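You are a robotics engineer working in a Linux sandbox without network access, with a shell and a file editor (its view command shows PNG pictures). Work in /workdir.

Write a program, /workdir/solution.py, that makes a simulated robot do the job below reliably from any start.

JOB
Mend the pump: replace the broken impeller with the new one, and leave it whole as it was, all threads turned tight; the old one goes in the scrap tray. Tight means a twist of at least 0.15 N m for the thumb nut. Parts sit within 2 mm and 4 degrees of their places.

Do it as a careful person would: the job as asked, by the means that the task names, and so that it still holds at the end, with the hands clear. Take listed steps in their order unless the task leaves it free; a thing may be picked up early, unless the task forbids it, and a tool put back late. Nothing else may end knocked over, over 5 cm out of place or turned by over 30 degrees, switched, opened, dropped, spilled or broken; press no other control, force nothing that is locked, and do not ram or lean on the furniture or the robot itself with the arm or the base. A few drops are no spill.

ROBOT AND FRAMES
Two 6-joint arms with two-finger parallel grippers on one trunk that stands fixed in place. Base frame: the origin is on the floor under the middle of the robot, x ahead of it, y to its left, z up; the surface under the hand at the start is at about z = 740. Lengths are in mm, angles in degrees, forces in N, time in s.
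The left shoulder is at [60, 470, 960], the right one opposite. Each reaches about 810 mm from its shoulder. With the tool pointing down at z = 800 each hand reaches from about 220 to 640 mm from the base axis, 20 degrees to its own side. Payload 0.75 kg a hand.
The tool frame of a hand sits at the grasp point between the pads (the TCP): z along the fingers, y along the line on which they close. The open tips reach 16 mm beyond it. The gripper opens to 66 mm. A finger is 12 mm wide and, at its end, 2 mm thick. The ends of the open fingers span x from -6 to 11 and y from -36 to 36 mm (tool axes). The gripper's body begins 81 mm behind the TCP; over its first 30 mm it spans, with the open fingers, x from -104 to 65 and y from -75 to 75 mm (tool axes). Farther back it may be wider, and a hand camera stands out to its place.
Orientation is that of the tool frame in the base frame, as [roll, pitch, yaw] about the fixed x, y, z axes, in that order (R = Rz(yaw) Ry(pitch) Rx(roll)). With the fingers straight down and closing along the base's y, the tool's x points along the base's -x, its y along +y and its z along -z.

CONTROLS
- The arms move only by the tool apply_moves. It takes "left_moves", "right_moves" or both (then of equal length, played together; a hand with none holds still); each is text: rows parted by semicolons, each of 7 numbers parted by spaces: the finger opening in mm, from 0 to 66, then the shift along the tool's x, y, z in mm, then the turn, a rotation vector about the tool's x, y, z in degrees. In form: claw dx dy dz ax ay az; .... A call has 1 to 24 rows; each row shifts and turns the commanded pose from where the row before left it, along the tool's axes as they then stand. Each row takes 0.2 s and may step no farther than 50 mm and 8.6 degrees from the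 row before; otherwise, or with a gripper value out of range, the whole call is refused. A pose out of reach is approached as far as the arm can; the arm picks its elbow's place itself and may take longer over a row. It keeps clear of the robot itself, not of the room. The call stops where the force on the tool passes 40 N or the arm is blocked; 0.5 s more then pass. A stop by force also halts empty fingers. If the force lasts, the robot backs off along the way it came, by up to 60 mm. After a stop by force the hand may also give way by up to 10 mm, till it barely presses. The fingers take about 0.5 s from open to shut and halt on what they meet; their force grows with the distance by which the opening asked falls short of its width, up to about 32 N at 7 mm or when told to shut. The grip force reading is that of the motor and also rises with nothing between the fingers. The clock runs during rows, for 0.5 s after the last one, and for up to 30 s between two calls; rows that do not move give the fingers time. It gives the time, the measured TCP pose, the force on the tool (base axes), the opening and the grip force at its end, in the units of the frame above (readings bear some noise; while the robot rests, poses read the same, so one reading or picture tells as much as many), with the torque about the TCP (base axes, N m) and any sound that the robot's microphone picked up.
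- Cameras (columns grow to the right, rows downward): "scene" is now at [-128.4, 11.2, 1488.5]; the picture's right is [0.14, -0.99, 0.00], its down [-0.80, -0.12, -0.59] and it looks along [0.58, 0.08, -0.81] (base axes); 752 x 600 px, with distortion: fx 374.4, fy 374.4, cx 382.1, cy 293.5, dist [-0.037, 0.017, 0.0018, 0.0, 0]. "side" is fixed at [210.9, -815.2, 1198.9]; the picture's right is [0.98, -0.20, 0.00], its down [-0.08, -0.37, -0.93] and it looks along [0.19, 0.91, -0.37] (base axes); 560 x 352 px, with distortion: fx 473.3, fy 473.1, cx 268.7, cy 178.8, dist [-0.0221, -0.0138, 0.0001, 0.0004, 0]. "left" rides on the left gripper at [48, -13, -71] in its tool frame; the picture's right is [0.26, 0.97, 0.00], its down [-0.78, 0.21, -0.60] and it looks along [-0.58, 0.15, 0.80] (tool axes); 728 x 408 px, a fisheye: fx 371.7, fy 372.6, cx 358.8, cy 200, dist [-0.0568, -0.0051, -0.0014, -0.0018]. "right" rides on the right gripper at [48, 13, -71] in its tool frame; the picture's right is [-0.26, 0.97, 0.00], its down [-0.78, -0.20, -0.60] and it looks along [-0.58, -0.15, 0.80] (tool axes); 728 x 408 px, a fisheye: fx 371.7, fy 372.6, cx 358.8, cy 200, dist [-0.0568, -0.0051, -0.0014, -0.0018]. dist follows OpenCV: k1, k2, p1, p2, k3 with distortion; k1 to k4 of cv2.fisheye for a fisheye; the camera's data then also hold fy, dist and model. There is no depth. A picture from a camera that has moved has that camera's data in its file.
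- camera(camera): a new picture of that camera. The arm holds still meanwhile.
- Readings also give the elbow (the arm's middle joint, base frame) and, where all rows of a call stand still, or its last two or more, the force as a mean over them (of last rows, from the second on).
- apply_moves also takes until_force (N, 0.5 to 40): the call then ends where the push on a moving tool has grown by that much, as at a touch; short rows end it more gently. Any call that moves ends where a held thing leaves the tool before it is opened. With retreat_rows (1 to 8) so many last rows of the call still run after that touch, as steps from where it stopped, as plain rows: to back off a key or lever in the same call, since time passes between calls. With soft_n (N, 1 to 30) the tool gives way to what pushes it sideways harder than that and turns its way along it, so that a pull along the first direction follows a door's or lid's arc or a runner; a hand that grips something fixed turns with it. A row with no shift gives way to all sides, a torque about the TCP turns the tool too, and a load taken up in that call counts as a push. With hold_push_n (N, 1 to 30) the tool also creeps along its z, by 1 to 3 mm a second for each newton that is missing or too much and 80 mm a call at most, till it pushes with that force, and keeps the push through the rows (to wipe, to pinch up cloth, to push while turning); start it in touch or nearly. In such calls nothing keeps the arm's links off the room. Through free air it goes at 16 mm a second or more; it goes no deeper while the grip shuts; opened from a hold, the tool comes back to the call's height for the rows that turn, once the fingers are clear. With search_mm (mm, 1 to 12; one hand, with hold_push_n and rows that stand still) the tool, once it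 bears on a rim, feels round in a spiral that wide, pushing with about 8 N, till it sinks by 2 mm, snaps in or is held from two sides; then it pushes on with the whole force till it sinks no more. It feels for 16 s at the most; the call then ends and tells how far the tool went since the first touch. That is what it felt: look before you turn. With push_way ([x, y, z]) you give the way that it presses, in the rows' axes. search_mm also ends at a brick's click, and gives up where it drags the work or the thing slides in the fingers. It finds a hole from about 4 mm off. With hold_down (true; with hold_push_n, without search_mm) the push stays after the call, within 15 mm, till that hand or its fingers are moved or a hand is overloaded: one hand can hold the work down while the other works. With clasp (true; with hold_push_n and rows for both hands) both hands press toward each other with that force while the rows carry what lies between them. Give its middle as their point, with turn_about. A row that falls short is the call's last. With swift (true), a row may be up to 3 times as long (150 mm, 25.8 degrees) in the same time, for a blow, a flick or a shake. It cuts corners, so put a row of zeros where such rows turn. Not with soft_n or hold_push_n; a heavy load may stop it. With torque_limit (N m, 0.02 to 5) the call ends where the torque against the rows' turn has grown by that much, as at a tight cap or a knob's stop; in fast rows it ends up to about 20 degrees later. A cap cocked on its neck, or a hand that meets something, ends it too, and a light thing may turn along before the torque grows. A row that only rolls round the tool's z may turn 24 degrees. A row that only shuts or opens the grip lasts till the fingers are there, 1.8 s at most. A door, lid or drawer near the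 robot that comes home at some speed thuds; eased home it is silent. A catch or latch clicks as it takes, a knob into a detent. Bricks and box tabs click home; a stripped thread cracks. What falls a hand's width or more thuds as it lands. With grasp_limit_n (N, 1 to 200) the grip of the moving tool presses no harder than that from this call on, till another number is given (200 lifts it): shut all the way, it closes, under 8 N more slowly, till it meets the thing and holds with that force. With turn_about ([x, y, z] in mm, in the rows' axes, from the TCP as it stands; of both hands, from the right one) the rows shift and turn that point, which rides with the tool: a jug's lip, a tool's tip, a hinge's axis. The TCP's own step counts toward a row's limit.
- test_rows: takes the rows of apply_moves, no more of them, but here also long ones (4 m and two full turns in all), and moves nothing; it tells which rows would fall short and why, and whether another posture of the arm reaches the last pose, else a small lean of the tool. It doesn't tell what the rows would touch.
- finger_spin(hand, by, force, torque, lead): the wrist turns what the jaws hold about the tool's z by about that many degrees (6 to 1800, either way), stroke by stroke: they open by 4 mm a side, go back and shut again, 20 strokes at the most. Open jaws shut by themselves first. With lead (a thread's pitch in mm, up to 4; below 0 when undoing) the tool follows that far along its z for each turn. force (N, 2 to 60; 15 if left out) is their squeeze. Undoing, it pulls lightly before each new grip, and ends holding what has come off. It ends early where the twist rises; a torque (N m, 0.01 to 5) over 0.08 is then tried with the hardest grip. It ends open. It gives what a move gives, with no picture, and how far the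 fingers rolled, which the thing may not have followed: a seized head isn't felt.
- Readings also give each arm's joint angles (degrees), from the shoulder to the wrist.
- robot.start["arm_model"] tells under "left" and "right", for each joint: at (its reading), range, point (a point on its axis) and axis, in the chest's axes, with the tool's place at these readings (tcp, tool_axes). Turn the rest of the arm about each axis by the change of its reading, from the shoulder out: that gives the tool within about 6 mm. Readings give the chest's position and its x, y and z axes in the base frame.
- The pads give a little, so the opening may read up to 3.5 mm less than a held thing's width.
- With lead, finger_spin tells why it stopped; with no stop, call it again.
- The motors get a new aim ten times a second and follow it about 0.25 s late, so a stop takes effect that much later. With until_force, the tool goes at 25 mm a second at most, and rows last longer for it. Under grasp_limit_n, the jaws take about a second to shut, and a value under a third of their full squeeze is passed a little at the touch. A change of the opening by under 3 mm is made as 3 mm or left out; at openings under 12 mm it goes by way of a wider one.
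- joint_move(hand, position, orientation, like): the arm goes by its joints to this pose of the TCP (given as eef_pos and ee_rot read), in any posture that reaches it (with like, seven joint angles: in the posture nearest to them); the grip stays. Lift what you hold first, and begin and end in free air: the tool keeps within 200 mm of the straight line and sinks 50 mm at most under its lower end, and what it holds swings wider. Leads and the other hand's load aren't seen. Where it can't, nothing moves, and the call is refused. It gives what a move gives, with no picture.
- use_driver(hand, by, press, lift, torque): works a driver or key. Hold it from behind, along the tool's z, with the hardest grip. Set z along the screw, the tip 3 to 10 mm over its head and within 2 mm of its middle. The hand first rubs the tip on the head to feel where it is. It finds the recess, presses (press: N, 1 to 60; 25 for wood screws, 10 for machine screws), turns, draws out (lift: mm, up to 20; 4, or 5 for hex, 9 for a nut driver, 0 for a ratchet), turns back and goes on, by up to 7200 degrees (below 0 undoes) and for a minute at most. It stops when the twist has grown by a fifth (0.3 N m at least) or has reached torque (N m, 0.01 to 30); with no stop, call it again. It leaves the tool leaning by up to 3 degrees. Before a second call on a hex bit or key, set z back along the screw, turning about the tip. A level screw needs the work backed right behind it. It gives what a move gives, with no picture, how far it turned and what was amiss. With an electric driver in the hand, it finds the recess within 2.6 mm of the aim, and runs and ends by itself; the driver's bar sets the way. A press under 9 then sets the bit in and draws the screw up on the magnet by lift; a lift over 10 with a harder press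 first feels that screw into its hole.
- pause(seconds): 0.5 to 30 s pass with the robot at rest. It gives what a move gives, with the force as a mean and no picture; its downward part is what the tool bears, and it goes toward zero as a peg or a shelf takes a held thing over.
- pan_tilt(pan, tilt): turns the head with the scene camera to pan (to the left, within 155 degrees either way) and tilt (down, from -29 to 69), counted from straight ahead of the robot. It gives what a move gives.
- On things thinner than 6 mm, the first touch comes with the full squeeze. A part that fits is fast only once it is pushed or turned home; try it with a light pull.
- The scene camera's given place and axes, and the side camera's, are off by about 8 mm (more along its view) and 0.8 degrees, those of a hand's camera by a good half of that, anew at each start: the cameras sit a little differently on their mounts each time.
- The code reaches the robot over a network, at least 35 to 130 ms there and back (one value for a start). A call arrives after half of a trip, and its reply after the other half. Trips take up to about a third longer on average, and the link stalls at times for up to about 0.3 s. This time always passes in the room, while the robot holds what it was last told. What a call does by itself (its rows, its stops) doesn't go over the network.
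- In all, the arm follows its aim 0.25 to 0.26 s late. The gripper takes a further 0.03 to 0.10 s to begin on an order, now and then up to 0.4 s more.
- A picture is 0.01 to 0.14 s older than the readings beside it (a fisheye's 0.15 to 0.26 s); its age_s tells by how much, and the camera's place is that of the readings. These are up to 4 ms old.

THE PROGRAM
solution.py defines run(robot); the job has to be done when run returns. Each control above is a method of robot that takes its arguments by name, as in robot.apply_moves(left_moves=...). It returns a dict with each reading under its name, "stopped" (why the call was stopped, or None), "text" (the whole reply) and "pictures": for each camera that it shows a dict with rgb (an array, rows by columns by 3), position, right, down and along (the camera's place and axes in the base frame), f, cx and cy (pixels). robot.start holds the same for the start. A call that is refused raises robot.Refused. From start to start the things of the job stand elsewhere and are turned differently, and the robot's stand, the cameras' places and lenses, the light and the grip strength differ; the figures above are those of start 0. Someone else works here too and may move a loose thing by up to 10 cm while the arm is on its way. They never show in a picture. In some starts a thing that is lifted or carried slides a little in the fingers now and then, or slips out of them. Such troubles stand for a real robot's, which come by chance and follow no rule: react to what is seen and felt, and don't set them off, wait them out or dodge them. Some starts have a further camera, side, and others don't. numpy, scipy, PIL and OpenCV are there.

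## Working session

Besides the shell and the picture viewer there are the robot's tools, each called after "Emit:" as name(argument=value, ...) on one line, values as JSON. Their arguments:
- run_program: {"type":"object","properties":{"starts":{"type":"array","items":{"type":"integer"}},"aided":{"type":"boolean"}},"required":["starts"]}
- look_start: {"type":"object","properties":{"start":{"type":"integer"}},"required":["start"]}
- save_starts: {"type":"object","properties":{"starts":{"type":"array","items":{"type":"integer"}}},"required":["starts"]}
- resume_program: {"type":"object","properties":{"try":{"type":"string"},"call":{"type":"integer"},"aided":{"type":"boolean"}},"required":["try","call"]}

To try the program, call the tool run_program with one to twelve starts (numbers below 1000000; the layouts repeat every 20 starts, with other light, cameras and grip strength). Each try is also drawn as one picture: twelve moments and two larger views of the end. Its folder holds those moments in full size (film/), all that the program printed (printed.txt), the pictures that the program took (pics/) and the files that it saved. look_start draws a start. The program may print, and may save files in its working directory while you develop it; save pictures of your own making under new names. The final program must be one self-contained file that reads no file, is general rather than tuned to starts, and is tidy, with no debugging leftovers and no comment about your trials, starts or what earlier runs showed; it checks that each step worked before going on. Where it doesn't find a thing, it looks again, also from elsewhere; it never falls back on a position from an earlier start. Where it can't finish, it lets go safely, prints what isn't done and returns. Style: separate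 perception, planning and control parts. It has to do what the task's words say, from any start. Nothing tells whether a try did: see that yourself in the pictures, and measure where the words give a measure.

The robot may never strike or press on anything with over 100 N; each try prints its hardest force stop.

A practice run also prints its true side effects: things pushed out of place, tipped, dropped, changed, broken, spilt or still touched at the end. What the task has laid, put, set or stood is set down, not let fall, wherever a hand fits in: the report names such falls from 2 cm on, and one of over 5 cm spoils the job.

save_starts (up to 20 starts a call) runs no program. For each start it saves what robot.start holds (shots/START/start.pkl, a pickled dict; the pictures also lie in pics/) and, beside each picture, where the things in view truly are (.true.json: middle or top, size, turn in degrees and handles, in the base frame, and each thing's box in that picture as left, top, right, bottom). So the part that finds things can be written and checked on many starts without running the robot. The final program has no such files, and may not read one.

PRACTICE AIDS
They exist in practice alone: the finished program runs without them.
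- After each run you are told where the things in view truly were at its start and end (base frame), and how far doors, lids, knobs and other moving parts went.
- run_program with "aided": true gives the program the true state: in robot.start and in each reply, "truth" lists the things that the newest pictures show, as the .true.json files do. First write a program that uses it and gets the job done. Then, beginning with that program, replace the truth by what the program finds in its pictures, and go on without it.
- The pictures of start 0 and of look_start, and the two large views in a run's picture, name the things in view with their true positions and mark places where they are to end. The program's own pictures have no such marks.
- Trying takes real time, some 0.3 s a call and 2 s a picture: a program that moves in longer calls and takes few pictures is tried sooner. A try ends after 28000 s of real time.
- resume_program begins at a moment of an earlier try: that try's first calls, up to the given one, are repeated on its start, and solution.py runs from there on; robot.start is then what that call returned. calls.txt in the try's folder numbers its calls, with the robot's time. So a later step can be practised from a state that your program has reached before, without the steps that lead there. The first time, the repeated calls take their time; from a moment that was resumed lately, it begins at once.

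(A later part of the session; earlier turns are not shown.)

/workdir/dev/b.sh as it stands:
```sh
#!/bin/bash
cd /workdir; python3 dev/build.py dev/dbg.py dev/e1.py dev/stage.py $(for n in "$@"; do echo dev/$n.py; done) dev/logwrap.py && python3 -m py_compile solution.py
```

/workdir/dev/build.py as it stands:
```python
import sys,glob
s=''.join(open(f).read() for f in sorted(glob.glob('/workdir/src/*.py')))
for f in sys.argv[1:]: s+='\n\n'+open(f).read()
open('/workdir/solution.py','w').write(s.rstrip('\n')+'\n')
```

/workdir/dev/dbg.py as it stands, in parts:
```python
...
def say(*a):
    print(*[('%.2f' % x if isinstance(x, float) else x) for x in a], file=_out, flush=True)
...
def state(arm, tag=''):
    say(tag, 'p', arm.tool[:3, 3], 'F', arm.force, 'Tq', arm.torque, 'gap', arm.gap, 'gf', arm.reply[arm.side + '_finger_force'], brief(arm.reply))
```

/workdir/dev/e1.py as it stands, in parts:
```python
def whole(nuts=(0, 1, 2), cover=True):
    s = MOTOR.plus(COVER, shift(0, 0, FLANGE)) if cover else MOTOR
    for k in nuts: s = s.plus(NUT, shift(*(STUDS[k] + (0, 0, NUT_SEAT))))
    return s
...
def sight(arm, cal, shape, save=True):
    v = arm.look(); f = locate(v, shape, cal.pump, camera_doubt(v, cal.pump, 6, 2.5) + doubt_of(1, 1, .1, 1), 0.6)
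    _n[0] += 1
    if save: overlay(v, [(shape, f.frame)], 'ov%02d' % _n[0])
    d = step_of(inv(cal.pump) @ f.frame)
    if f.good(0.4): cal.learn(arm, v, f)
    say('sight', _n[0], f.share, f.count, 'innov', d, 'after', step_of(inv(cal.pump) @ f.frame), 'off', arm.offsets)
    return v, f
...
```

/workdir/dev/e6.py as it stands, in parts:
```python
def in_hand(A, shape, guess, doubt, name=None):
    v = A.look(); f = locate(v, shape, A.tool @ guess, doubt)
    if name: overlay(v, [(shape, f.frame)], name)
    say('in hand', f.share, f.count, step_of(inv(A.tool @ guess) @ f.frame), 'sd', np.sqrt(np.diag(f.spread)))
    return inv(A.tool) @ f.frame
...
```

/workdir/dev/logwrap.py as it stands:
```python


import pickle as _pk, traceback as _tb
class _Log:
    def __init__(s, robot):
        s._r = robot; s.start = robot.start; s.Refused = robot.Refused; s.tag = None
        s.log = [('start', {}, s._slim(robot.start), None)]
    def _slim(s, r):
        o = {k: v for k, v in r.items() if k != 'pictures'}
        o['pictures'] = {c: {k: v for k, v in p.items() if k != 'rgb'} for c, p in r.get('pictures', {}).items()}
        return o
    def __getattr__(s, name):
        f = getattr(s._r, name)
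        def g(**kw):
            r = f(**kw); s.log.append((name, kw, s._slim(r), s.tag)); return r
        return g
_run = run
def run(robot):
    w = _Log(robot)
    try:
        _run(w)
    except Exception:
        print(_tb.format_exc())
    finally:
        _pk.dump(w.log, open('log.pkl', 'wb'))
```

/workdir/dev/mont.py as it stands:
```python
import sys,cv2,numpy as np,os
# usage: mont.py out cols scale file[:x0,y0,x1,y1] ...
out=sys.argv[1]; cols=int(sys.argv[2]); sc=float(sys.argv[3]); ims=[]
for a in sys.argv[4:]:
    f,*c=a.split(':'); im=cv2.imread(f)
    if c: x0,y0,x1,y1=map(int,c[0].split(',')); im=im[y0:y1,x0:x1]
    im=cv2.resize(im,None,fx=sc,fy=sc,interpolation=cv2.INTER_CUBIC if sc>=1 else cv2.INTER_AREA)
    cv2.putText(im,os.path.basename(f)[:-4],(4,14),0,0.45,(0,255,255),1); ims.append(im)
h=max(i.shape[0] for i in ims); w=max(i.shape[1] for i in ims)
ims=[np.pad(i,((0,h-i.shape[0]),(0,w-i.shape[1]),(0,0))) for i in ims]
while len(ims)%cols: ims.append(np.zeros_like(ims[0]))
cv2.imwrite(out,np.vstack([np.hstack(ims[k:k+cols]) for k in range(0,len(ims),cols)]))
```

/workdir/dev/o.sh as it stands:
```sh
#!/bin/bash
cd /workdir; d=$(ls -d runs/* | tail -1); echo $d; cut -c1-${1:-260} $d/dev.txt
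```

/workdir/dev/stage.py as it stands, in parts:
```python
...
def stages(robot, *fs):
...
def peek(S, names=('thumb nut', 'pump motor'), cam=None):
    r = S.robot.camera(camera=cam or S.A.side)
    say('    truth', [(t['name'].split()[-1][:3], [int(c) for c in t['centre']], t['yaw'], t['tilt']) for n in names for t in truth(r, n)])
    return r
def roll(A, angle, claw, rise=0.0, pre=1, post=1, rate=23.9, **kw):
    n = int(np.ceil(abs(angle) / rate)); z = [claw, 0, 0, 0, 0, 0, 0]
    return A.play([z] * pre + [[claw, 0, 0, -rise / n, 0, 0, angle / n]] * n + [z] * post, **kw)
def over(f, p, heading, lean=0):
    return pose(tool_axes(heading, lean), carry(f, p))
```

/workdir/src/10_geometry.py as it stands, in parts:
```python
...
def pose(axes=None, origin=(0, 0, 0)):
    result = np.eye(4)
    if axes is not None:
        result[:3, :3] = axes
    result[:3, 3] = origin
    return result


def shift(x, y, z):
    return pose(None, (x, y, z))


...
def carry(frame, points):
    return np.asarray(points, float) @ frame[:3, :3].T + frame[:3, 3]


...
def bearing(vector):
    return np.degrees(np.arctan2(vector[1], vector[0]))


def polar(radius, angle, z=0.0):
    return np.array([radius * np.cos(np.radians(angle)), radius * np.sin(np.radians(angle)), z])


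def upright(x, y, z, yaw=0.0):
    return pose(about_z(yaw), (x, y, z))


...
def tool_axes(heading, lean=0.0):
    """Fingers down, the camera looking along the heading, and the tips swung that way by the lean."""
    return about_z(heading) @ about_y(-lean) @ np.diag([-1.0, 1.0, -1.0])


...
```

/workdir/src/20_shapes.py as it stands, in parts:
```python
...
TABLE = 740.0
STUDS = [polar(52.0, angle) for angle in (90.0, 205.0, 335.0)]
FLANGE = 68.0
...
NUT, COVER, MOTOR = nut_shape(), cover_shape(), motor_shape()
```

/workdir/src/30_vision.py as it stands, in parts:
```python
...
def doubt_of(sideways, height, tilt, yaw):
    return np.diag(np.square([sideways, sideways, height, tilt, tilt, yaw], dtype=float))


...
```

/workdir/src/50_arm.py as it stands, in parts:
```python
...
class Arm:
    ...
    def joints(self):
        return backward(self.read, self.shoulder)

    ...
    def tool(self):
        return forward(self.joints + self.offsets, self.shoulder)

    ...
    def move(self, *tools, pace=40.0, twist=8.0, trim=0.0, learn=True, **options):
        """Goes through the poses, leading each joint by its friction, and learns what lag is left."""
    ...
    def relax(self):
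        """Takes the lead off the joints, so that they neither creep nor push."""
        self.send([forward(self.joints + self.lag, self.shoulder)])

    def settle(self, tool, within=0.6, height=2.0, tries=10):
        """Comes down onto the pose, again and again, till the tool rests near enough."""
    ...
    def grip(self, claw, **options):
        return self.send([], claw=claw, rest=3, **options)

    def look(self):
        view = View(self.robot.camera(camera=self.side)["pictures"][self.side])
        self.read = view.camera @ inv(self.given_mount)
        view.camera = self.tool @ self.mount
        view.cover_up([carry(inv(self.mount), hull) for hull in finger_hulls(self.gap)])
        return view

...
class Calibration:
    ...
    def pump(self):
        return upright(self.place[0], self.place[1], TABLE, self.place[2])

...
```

```bash
cd /workdir && dev/o.sh | sed "s/truth \[('nut'[^)]*), ('nut'[^)]*), /  /"
```

```text
runs/016_start0
== s_tight
grip p [325.16 -45.27 853.63] F [-1.5 -1.8  1.8] Tq [ 0.    0.13 -0.15] gap 22.50 gf 18.20 time: 212.0
free p [325.16 -45.16 853.44] F [-0.3  0.1  2.3] Tq [-0.26  0.14  0.11] gap 22.50 gf 18.20 time: 215.0
free j5 -60.0 aim -59.5 tq [0.11 0.11 0.07 0.1 ] gap 22.50
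      ('nut', [326, -47, 831], 126.0, 0), ('mot', [335, 4, 784], -74.0, 0)]
seat p [325.27 -44.96 853.06] F [ 0.9  0.4 -0.5] Tq [ 0.04 -0.09 -0.27] gap 22.80 gf 17.10 time: 221.0; stopped in row 10 (right hand): the torque grew by the amount asked; the commanded pose is now the measured one
seat j5 127.8 aim 128.1 tq [-0.27 -0.17 -0.1  -0.11] gap 22.50
      ('nut', [326, -47, 831], -54.0, 0), ('mot', [335, 4, 784], -74.0, 0)]
hard p [325.26 -45.17 853.04] F [0.4 2.  0.5] Tq [-0.02  0.14 -0.16] gap 22.20 gf 31.70 time: 227.1
hard j5 127.7 aim 128.1 tq [-0.16 -0.16 -0.17 -0.18] gap 22.20
      ('nut', [326, -47, 831], -54.0, 0), ('mot', [335, 4, 784], -74.0, 0)]
step j5 127.7 aim 129.1 tq [0.18 0.16 0.15 0.17] gap 22.20
      ('nut', [326, -47, 831], -54.0, 0), ('mot', [335, 4, 784], -74.0, 0)]
step j5 128.9 aim 130.1 tq [0.45 0.32 0.18 0.19] gap 22.20
      ('nut', [326, -47, 831], -55.0, 0), ('mot', [335, 4, 784], -74.0, 0)]
step j5 129.9 aim 131.1 tq [0.45 0.26 0.21 0.19] gap 22.20
      ('nut', [326, -47, 831], -56.0, 0), ('mot', [335, 4, 784], -74.0, 0)]
step j5 131.0 aim 132.1 tq [0.48 0.31 0.24 0.2 ] gap 22.20
      ('nut', [326, -47, 831], -57.0, 0), ('mot', [335, 4, 784], -74.0, 0)]
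step j5 131.9 aim 133.1 tq [0.46 0.27 0.21 0.17] gap 22.20
      ('nut', [326, -47, 831], -57.0, 0), ('mot', [335, 4, 784], -74.0, 0)]
step j5 132.8 aim 134.1 tq [0.52 0.3  0.21 0.2 ] gap 22.20
      ('nut', [326, -47, 831], -58.0, 0), ('mot', [335, 4, 784], -74.0, 0)]
slow p [325.14 -44.67 853.01] F [-2.2 -5.7 -0.7] Tq [ 0.1  -0.18  0.47] gap 22.40 gf 32.40 time: 259.1
slow j5 147.7 aim 149.1 tq [0.47 0.34 0.29 0.24] gap 22.40
      ('nut', [326, -47, 831], -64.0, 0), ('mot', [335, 4, 784], -74.0, 0)]
regrip j5 128.8 aim 129.1 tq [-0.11 -0.15 -0.14 -0.1 ] gap 22.40
      ('nut', [326, -47, 831], -64.0, 0), ('mot', [335, 4, 784], -74.0, 0)]
undo j5 128.1 aim 128.1 tq [-0.43 -0.27 -0.21 -0.17] gap 22.00
      ('nut', [326, -47, 831], -63.0, 0), ('mot', [335, 4, 784], -74.0, 0)]
undo j5 127.0 aim 127.1 tq [-0.51 -0.3  -0.2  -0.19] gap 22.00
      ('nut', [326, -48, 831], -62.0, 0), ('mot', [335, 4, 784], -74.0, 0)]
undo j5 126.3 aim 126.1 tq [-0.39 -0.3  -0.23 -0.19] gap 22.10
      ('nut', [326, -48, 831], -61.0, 0), ('mot', [335, 4, 784], -74.0, 0)]
undo j5 125.1 aim 125.1 tq [-0.46 -0.25 -0.17 -0.17] gap 22.10
      ('nut', [326, -48, 831], -60.0, 0), ('mot', [335, 4, 784], -74.0, 0)]
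undo j5 123.9 aim 124.1 tq [-0.49 -0.3  -0.2  -0.16] gap 22.10
      ('nut', [326, -48, 831], -59.0, 0), ('mot', [335, 4, 784], -74.0, 0)]
undo j5 123.0 aim 123.1 tq [-0.39 -0.27 -0.23 -0.17] gap 22.10
      ('nut', [326, -48, 831], -59.0, 0), ('mot', [335, 4, 784], -74.0, 0)]
undo j5 121.9 aim 122.1 tq [-0.46 -0.28 -0.2  -0.15] gap 22.10
      ('nut', [326, -48, 831], -58.0, 0), ('mot', [335, 4, 784], -74.0, 0)]
undo j5 121.0 aim 121.1 tq [-0.39 -0.3  -0.19 -0.18] gap 22.10
      ('nut', [326, -48, 831], -57.0, 0), ('mot', [335, 4, 784], -74.0, 0)]
CHECKPOINT s_tight calls 100 time 304.60
```

```bash
cd /workdir
cat > dev/e8.py <<'E'
def undo(S, A, k, nuts, spot):
    cal = S.cal; S.A = A
    az = bearing(carry(cal.pump, STUDS[k]) - A.shoulder); rad = bearing(carry(cal.pump, STUDS[k]) - cal.pump[:3, 3])
    h = az + (rad - az + 90) % 180 - 90
    A.move(pose(A.tool[:3, :3], (*A.tool[:2, 3], 900))); A.move(over(cal.pump, STUDS[k] + (0, 0, 150), h), claw=36, rest=2)
    v, f = sight(A, cal, whole(nuts), False)
    T = over(f.frame, STUDS[k] + (0, 0, 116), h)
    say('settle', A.settle(T), 'lag', A.lag); A.relax(); j = A.joints[5]
    roll(A, 160 - j, 34)
    for i in range(8):
        roll(A, -320, 0, rise=0.6, grasp_limit_n=20); state(A, 'turned %d' % i)
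        if i < 7: roll(A, 320, 34)
    roll(A, j - A.joints[5], 34); A.grip(0)
    up = A.tool
    A.move(shift(0, 0, 16) @ up, pace=4); state(A, 'lift'); A.move(shift(0, 0, 60) @ up, pace=15, rest=2)
    held = in_hand(A, NUT, inv(up) @ upright(*up[:2, 3], TABLE + 78.5), doubt_of(2, 3, 3, .01))
    G = pose(tool_axes(bearing(np.array(spot) - A.shoulder[:2])), (*spot, TABLE + held[2, 3]))
    A.move(pose(G[:3, :3], (*spot, 915)), pace=25); A.move(shift(0, 0, 10) @ G, pace=20); A.move(shift(0, 0, -2) @ G, pace=3); state(A, 'down'); A.relax()
    A.grip(44); A.move(shift(0, 0, 30) @ A.tool, pace=10); peek(S)
    del S.A
def s_nut01(S):
    undo(S, S.R, 0, (0, 1), (330, -240)); undo(S, S.R, 1, (1,), (330, -310))
def s_cover(S):
    A = S.A = S.R; cal = S.cal; h = bearing(cal.pump[:3, 3] - A.shoulder); names = ('pump cover', 'pump motor', 'broken impeller')
    A.move(pose(A.tool[:3, :3], (*A.tool[:2, 3], 920)))
    for dy, back, z in ((70, 40, 170), (-70, 40, 170), (0, 0, 165)):
        A.move(shift(*-polar(back, h + dy)) @ over(cal.pump, (0, 0, z), h + dy), claw=60, rest=2); v, f = sight(A, cal, whole(()), False)
    say('settle', A.settle(over(f.frame, (0, 0, 126), h))); A.relax(); A.grip(0, grasp_limit_n=25); state(A, 'grip'); up = A.tool; A.look()
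    for dz in (4, 8, 14, 24, 34):
        A.move(shift(0, 0, dz) @ up, pace=3, rest=2); state(A, 'lift'); peek(S, names)
    A.move(shift(0, 0, 70) @ up, pace=15, rest=2); state(A, 'up'); peek(S, names)
    G = pose(tool_axes(50), (400, -130, TABLE + up[2, 3] - TABLE - FLANGE))
    G = pose(tool_axes(50), (410, -135, up[2, 3] - FLANGE))
    A.move(pose(G[:3, :3], (*G[:2, 3], 930)), pace=25); A.move(shift(0, 0, 15) @ G, pace=15, rest=2); peek(S, names)
    for dz in (6, 0, -5):
        A.move(shift(0, 0, dz) @ G, pace=3, rest=2); state(A, 'down'); peek(S, names)
    A.relax(); A.grip(60); A.move(shift(0, 0, 60) @ A.tool, pace=10); peek(S, names)
    del S.A
def s_views(S):
    A = S.A = S.R; cal = S.cal; names = ('pump cover', 'pump motor', 'broken impeller')
    A.move(pose(A.tool[:3, :3], (*A.tool[:2, 3], 900)), claw=66)
    for p, z0 in ((cal.pump[:3, 3], 865), (np.array([410, -135, 740]), 830)):
        h = bearing(p - A.shoulder)
        A.move(pose(tool_axes(h), (*p[:2], 905)))
        for dy, back, z, lean in ((0, 0, 0, 0), (0, 30, 30, 0), (0, 50, 10, 25), (60, 20, 10, 0), (120, 20, 10, 0), (60, 20, 50, 0), (-60, 20, 10, 0), (-120, 20, 10, 0), (-160, 20, 40, 0)):
            A.move(pose(tool_axes(h + dy, lean), (*(p - polar(back, h + dy))[:2], z0 + z)), rest=2); A.look()
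        A.move(pose(tool_axes(h - 60), (*p[:2], 905)))
    del S.A
def run(robot): stages(robot, s_setup, s_nut2, s_nut01, s_cover, s_views)
E
dev/b.sh e5 e6 e8; touch ckpt/118*
```

```text
(no output)
```

Emit:
resume_program(try="010_start0", call=58, aided=true)

```text
start 0: the program ran to its end; ended at 430 s after 169 calls; force stops 0; side effects: none; picture: runs/017_start0/film.png
truly, at the start (base frame, mm): pump motor middle [335.0, 4.0, 784.0], turned -74.0 degrees; pump cover middle [347.0, 5.0, 835.0], turned -74.0 degrees; new impeller middle [309.0, 265.0, 757.0], turned 24.0 degrees; thumb nut middle [385.0, 18.0, 831.0], turned -74.0 degrees; thumb nut middle [301.0, 43.0, 831.0], turned -74.0 degrees; thumb nut middle [327.0, -47.0, 831.0], turned -74.0 degrees; broken impeller middle [334.0, 5.0, 822.0], turned -74.0 degrees; scrap tray top [509.0, -221.0, 744.0], turned 78.0 degrees; brown parts board middle [379.0, 228.0, 749.0], turned -91.0 degrees; scrap tray middle [509.0, -221.0, 755.0], turned -102.0 degrees; folded work shorts middle [412.0, 537.0, 764.0], turned -89.0 degrees; folded work shorts middle [402.0, 532.0, 748.0], turned -91.0 degrees; blue work shorts middle [714.0, 286.0, 774.0], its own corners (two of the hem, then the upper outer ends) [[668.0, 296.0, 741.0], [677.0, 167.0, 741.0], [781.0, 168.0, 745.0], [807.0, 316.0, 742.0]], the middle of its top edge [734.0, 211.0, 741.0], 18% lying open; black plug middle [310.0, -418.0, 770.0], turned -90.0 degrees; green plug middle [348.0, -418.0, 770.0], turned -90.0 degrees
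truly, at the end (base frame, mm): pump motor middle [335.0, 4.0, 784.0], turned -74.0 degrees; pump cover middle [418.0, -135.0, 768.0], turned -79.0 degrees; new impeller middle [309.0, 265.0, 757.0], turned 24.0 degrees; thumb nut middle [332.0, -238.0, 758.0], turned -19.0 degrees; thumb nut middle [335.0, -304.0, 758.0], turned -140.0 degrees; thumb nut middle [330.0, -171.0, 758.0], turned -53.0 degrees; broken impeller middle [334.0, 5.0, 822.0], turned -74.0 degrees; scrap tray top [510.0, -222.0, 744.0], turned 78.0 degrees; scrap tray middle [510.0, -222.0, 755.0], turned -102.0 degrees; brown parts board middle [379.0, 228.0, 749.0], turned -91.0 degrees; blue plug middle [424.0, -418.0, 770.0], turned -90.0 degrees; brown plug middle [386.0, -418.0, 770.0], turned -90.0 degrees; green plug middle [348.0, -418.0, 770.0], turned -90.0 degrees; pump leaflet middle [718.0, -102.0, 873.0], turned -90.0 degrees; black plug middle [310.0, -418.0, 770.0], turned -90.0 degrees; folded work shorts middle [412.0, 537.0, 764.0], turned -89.0 degrees
```

```bash
cd /workdir && dev/o.sh | grep -v "turned [1-6]"
```

```text
runs/017_start0
== s_nut01
sight 1 0.82 145 innov [-1.85  2.26 -0.26  0.61  0.23  0.07] after [-0.59  1.21 -0.33  0.47  0.16  0.05] off [-0.18 -0.68  0.83  1.88 -1.58 -0.87]
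settle [-0.45  0.07  0.67  2.  ] lag [-0.05 -0.58  0.2   0.01 -0.24  0.11]
turned 0 p [385.44  22.51 858.58] F [ 6.4 12.4  6.3] Tq [-0.33  0.03 -0.12] gap 22.50 gf 18.70 time: 135.4
turned 7 p [385.58  22.86 853.7 ] F [ 7.9 13.2  3.2] Tq [-0.16  0.09 -0.12] gap 22.40 gf 17.20 time: 197.5
lift p [384.87  22.56 855.97] F [-0.2  0.9 -0.1] Tq [0.07 0.04 0.02] gap 22.40 gf 17.90 time: 204.0
in hand 0.77 43 [-0.22 -0.12 -0.85  0.2   0.39 -0.  ] sd [0.29 0.17 0.44 0.44 0.36 0.01]
down p [ 332.17 -236.19  773.49] F [ 1.   2.2 10.4] Tq [-0.17  0.08 -0.01] gap 22.40 gf 18.10 time: 212.4
    truth [('nut', [332, -238, 758], -19.0, 0), ('nut', [301, 43, 831], -74.0, 0), ('nut', [330, -171, 758], -53.0, 0), ('mot', [335, 4, 784], -74.0, 0)]
sight 2 0.84 173 innov [-0.76  0.06 -0.77 -0.04  0.27  0.07] after [-0.54  0.04 -0.52 -0.02  0.21  0.05] off [-0.17 -0.69  0.82  1.83 -1.52 -0.81]
settle [ 0.06 -0.67 -0.89  5.  ] lag [-0.06 -0.39 -1.05  0.07  1.5  -0.1 ]
turned 0 p [299.96  46.25 856.17] F [ 5.6 12.9  5. ] Tq [-0.23  0.06 -0.15] gap 22.50 gf 18.50 time: 240.9
turned 7 p [299.24  45.75 856.84] F [-1.3 -2.2  1.6] Tq [ 0.12 -0.02 -0.11] gap 22.50 gf 18.90 time: 301.3
lift p [299.34  45.39 867.4 ] F [-3.8 -6.6 -2.7] Tq [ 0.07 -0.03 -0.02] gap 22.50 gf 17.20 time: 306.3
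in hand 0.62 40 [-0.19  0.41 -2.61 -0.17 -0.05  0.  ] sd [0.24 0.37 0.53 0.52 0.49 0.01]
down p [ 335.24 -303.87  778.99] F [-0.3  0.5 16.4] Tq [-0.14  0.14  0.06] gap 22.50 gf 17.20 time: 315.5
    truth [('nut', [332, -238, 758], -19.0, 0), ('nut', [335, -304, 758], -140.0, 0), ('nut', [330, -171, 758], -53.0, 0), ('mot', [335, 4, 784], -74.0, 0)]
CHECKPOINT s_nut01 calls 83 time 320.40
== s_cover
sight 3 0.82 261 innov [ 0.34  0.04  0.2   0.18 -0.3  -0.09] after [ 0.31  0.09  0.18  0.16 -0.26 -0.06] off [-0.18 -0.69  0.81  1.88 -1.53 -0.8 ]
sight 4 0.85 261 innov [ 0.11 -0.55 -0.2  -0.24  0.28 -0.03] after [-0.06 -0.41 -0.1  -0.2   0.25 -0.01] off [-0.17 -0.68  0.79  1.83 -1.52 -0.85]
sight 5 0.85 268 innov [-0.15  0.12 -0.24 -0.    0.03  0.09] after [-0.11  0.09 -0.18 -0.    0.02  0.06] off [-0.17 -0.68  0.78  1.83 -1.51 -0.85]
settle [-0.37  0.12 -1.76  3.  ]
grip p [334.76   7.35 863.65] F [ 5.5 10.4  4.2] Tq [-0.13  0.21  0.04] gap 33.40 gf 24.00 time: 344.1
lift p [334.54   6.86 867.61] F [-2.3 -4.8 -4. ] Tq [0.15 0.05 0.  ] gap 33.40 gf 23.70 time: 345.6
    truth [('cov', [347, 5, 839], -74.0, 0), ('mot', [335, 4, 784], -74.0, 0), ('imp', [334, 5, 822], -74.0, 0)]
lift p [334.24   7.07 868.12] F [-0.7 -0.8 -5.4] Tq [ 0.14 -0.16 -0.01] gap 33.40 gf 24.00 time: 347.1
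    truth [('cov', [347, 5, 840], -74.0, 0), ('mot', [335, 4, 784], -74.0, 0), ('imp', [334, 5, 822], -74.0, 0)]
lift p [334.13   6.98 871.5 ] F [ 0.6  1.5 -5.6] Tq [ 0.23 -0.07 -0.04] gap 33.40 gf 24.00 time: 348.9
    truth [('cov', [347, 5, 843], -74.0, 0), ('mot', [335, 4, 784], -74.0, 0), ('imp', [334, 5, 822], -74.0, 0)]
lift p [333.19   5.86 882.96] F [-0.4  1.5 -4.5] Tq [ 0.11 -0.01 -0.08] gap 33.40 gf 23.70 time: 351.2
    truth [('cov', [346, 3, 855], -74.0, 0), ('mot', [335, 4, 784], -74.0, 0), ('imp', [334, 5, 822], -74.0, 0)]
lift p [333.98   6.88 896.37] F [ 4.6  8.2 -1.9] Tq [-0.05  0.13 -0.03] gap 33.40 gf 23.70 time: 353.3
    truth [('cov', [347, 5, 868], -74.0, 0), ('mot', [335, 4, 784], -74.0, 0)]
up p [333.07   5.3  930.91] F [ 1.1  2.9 -3.4] Tq [ 0.04  0.03 -0.1 ] gap 33.40 gf 23.80 time: 355.0
    truth [('cov', [346, 3, 903], -74.0, 0), ('mot', [335, 4, 784], -74.0, 0)]
    truth [('cov', [427, -133, 793], -85.0, 3), ('mot', [335, 4, 784], -74.0, 0), ('imp', [334, 5, 822], -74.0, 0)]
down p [ 414.09 -122.7   812.26] F [-1.6  1.6 12.5] Tq [-0.46 -0.28 -0.16] gap 34.50 gf 27.40 time: 362.1
    truth [('cov', [426, -130, 786], -83.0, 9), ('mot', [335, 4, 784], -74.0, 0), ('imp', [334, 5, 822], -74.0, 0)]
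down p [ 412.7  -121.54  807.18] F [ 1.4  6.3 13.3] Tq [-0.44 -0.41 -0.02] gap 35.10 gf 30.00 time: 364.8
    truth [('cov', [424, -129, 782], -81.0, 14), ('mot', [335, 4, 784], -74.0, 0)]
down p [ 411.51 -121.95  805.58] F [-4.3  0.5 18.8] Tq [-0.2  -0.53  0.03] gap 35.50 gf 30.30 time: 367.5
    truth [('cov', [423, -129, 781], -81.0, 15), ('mot', [335, 4, 784], -74.0, 0)]
    truth [('cov', [418, -135, 768], -79.0, 0), ('mot', [335, 4, 784], -74.0, 0), ('imp', [334, 5, 822], -74.0, 0)]
CHECKPOINT s_cover calls 127 time 373.60
== s_views
CHECKPOINT s_views calls 169 time 430.10
```

```bash
cd /workdir
d=runs/017_start0; ls $d/pics/*right.png | tail -18 | tr '\n' ' '; python3 dev/mont.py view/a.png 3 1.5 $(ls $d/pics/*right.png | tail -18 | head -9 | sed 's/$/:200,0,530,290/')
```

```text
runs/017_start0/pics/227_right.png runs/017_start0/pics/229_right.png runs/017_start0/pics/231_right.png runs/017_start0/pics/233_right.png runs/017_start0/pics/235_right.png runs/017_start0/pics/238_right.png runs/017_start0/pics/240_right.png runs/017_start0/pics/242_right.png runs/017_start0/pics/244_right.png runs/017_start0/pics/248_right.png runs/017_start0/pics/250_right.png runs/017_start0/pics/252_right.png runs/017_start0/pics/255_right.png runs/017_start0/pics/257_right.png runs/017_start0/pics/259_right.png runs/017_start0/pics/261_right.png runs/017_start0/pics/263_right.png runs/017_start0/pics/265_right.png 
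```

View /workdir/view/a.png

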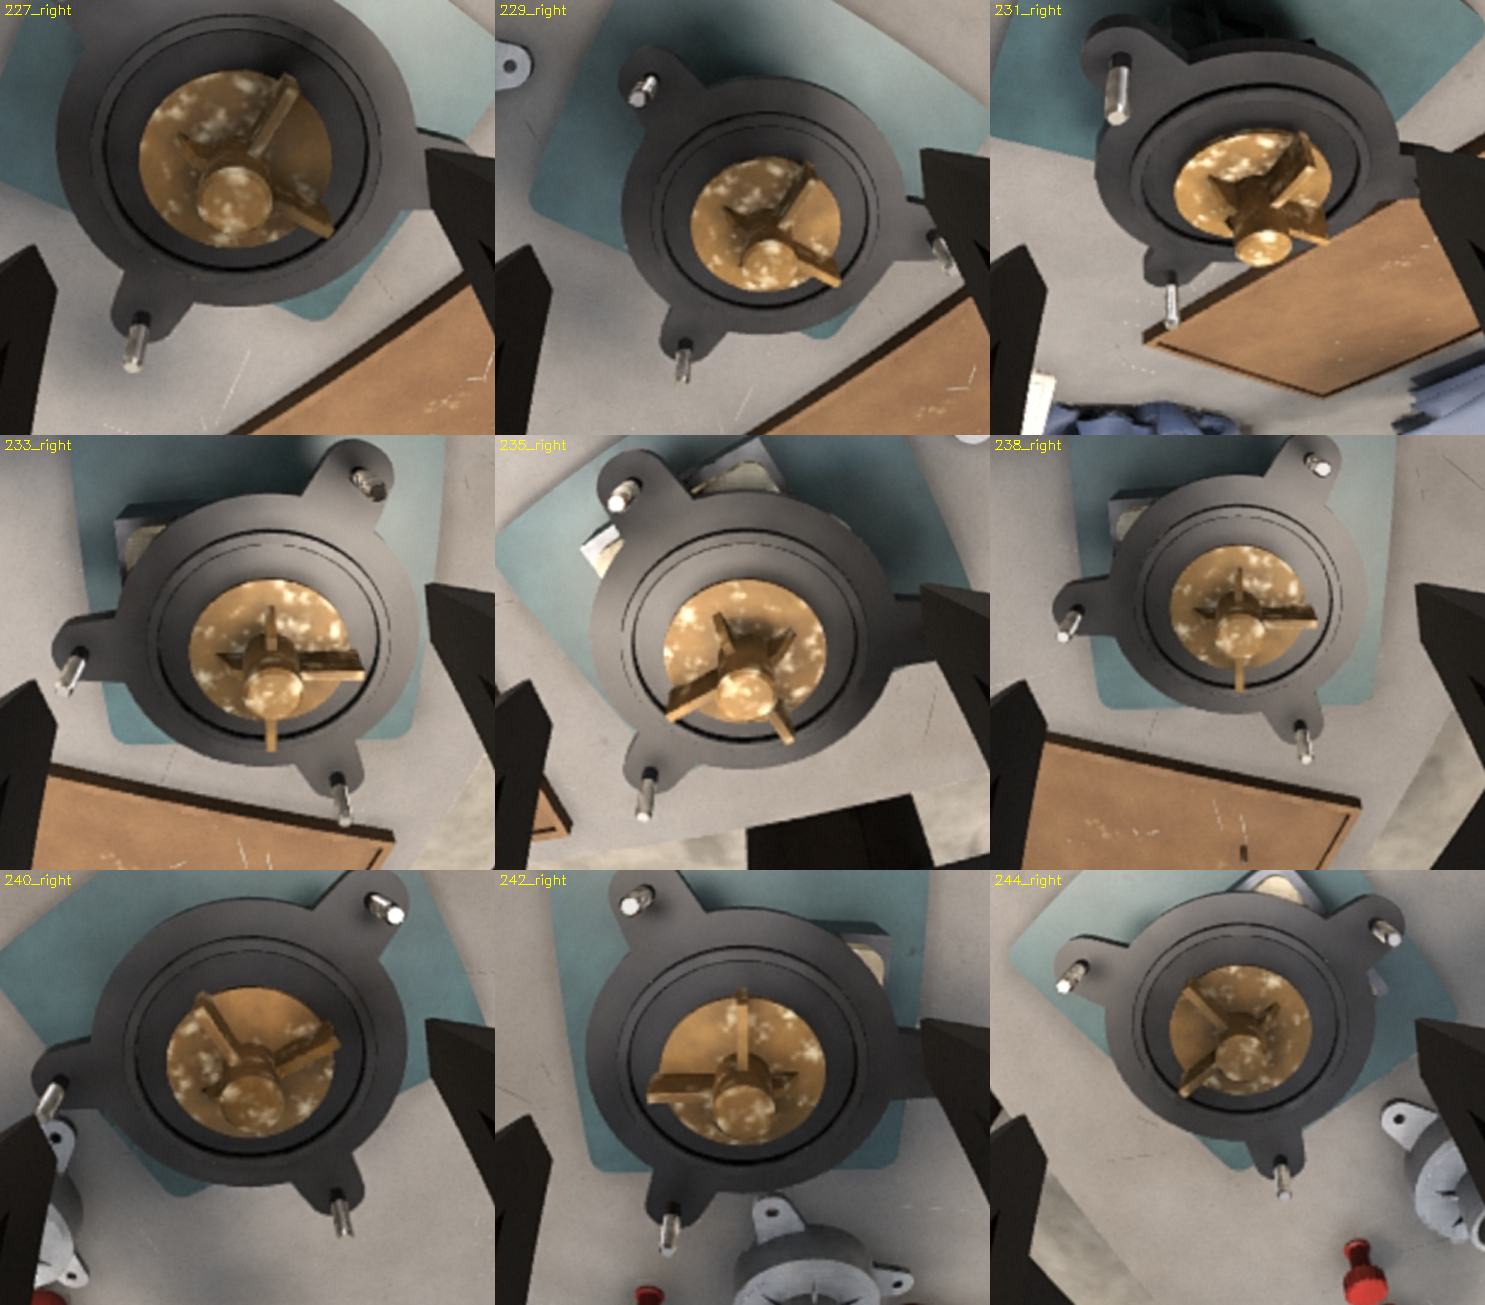

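```bash
cd /workdir && d=runs/017_start0; python3 dev/mont.py view/a.png 3 1.3 $(ls $d/pics/*right.png | tail -9 | sed -n '2p;3p;4p;6p;7p;9p' | sed 's/$/:170,0,550,330/') $(ls $d/pics/*right.png | head -16 | tail -9 | sed -n '2p;7p;8p'| sed 's/$/:170,0,550,330/')
```

```text
(no output)
```

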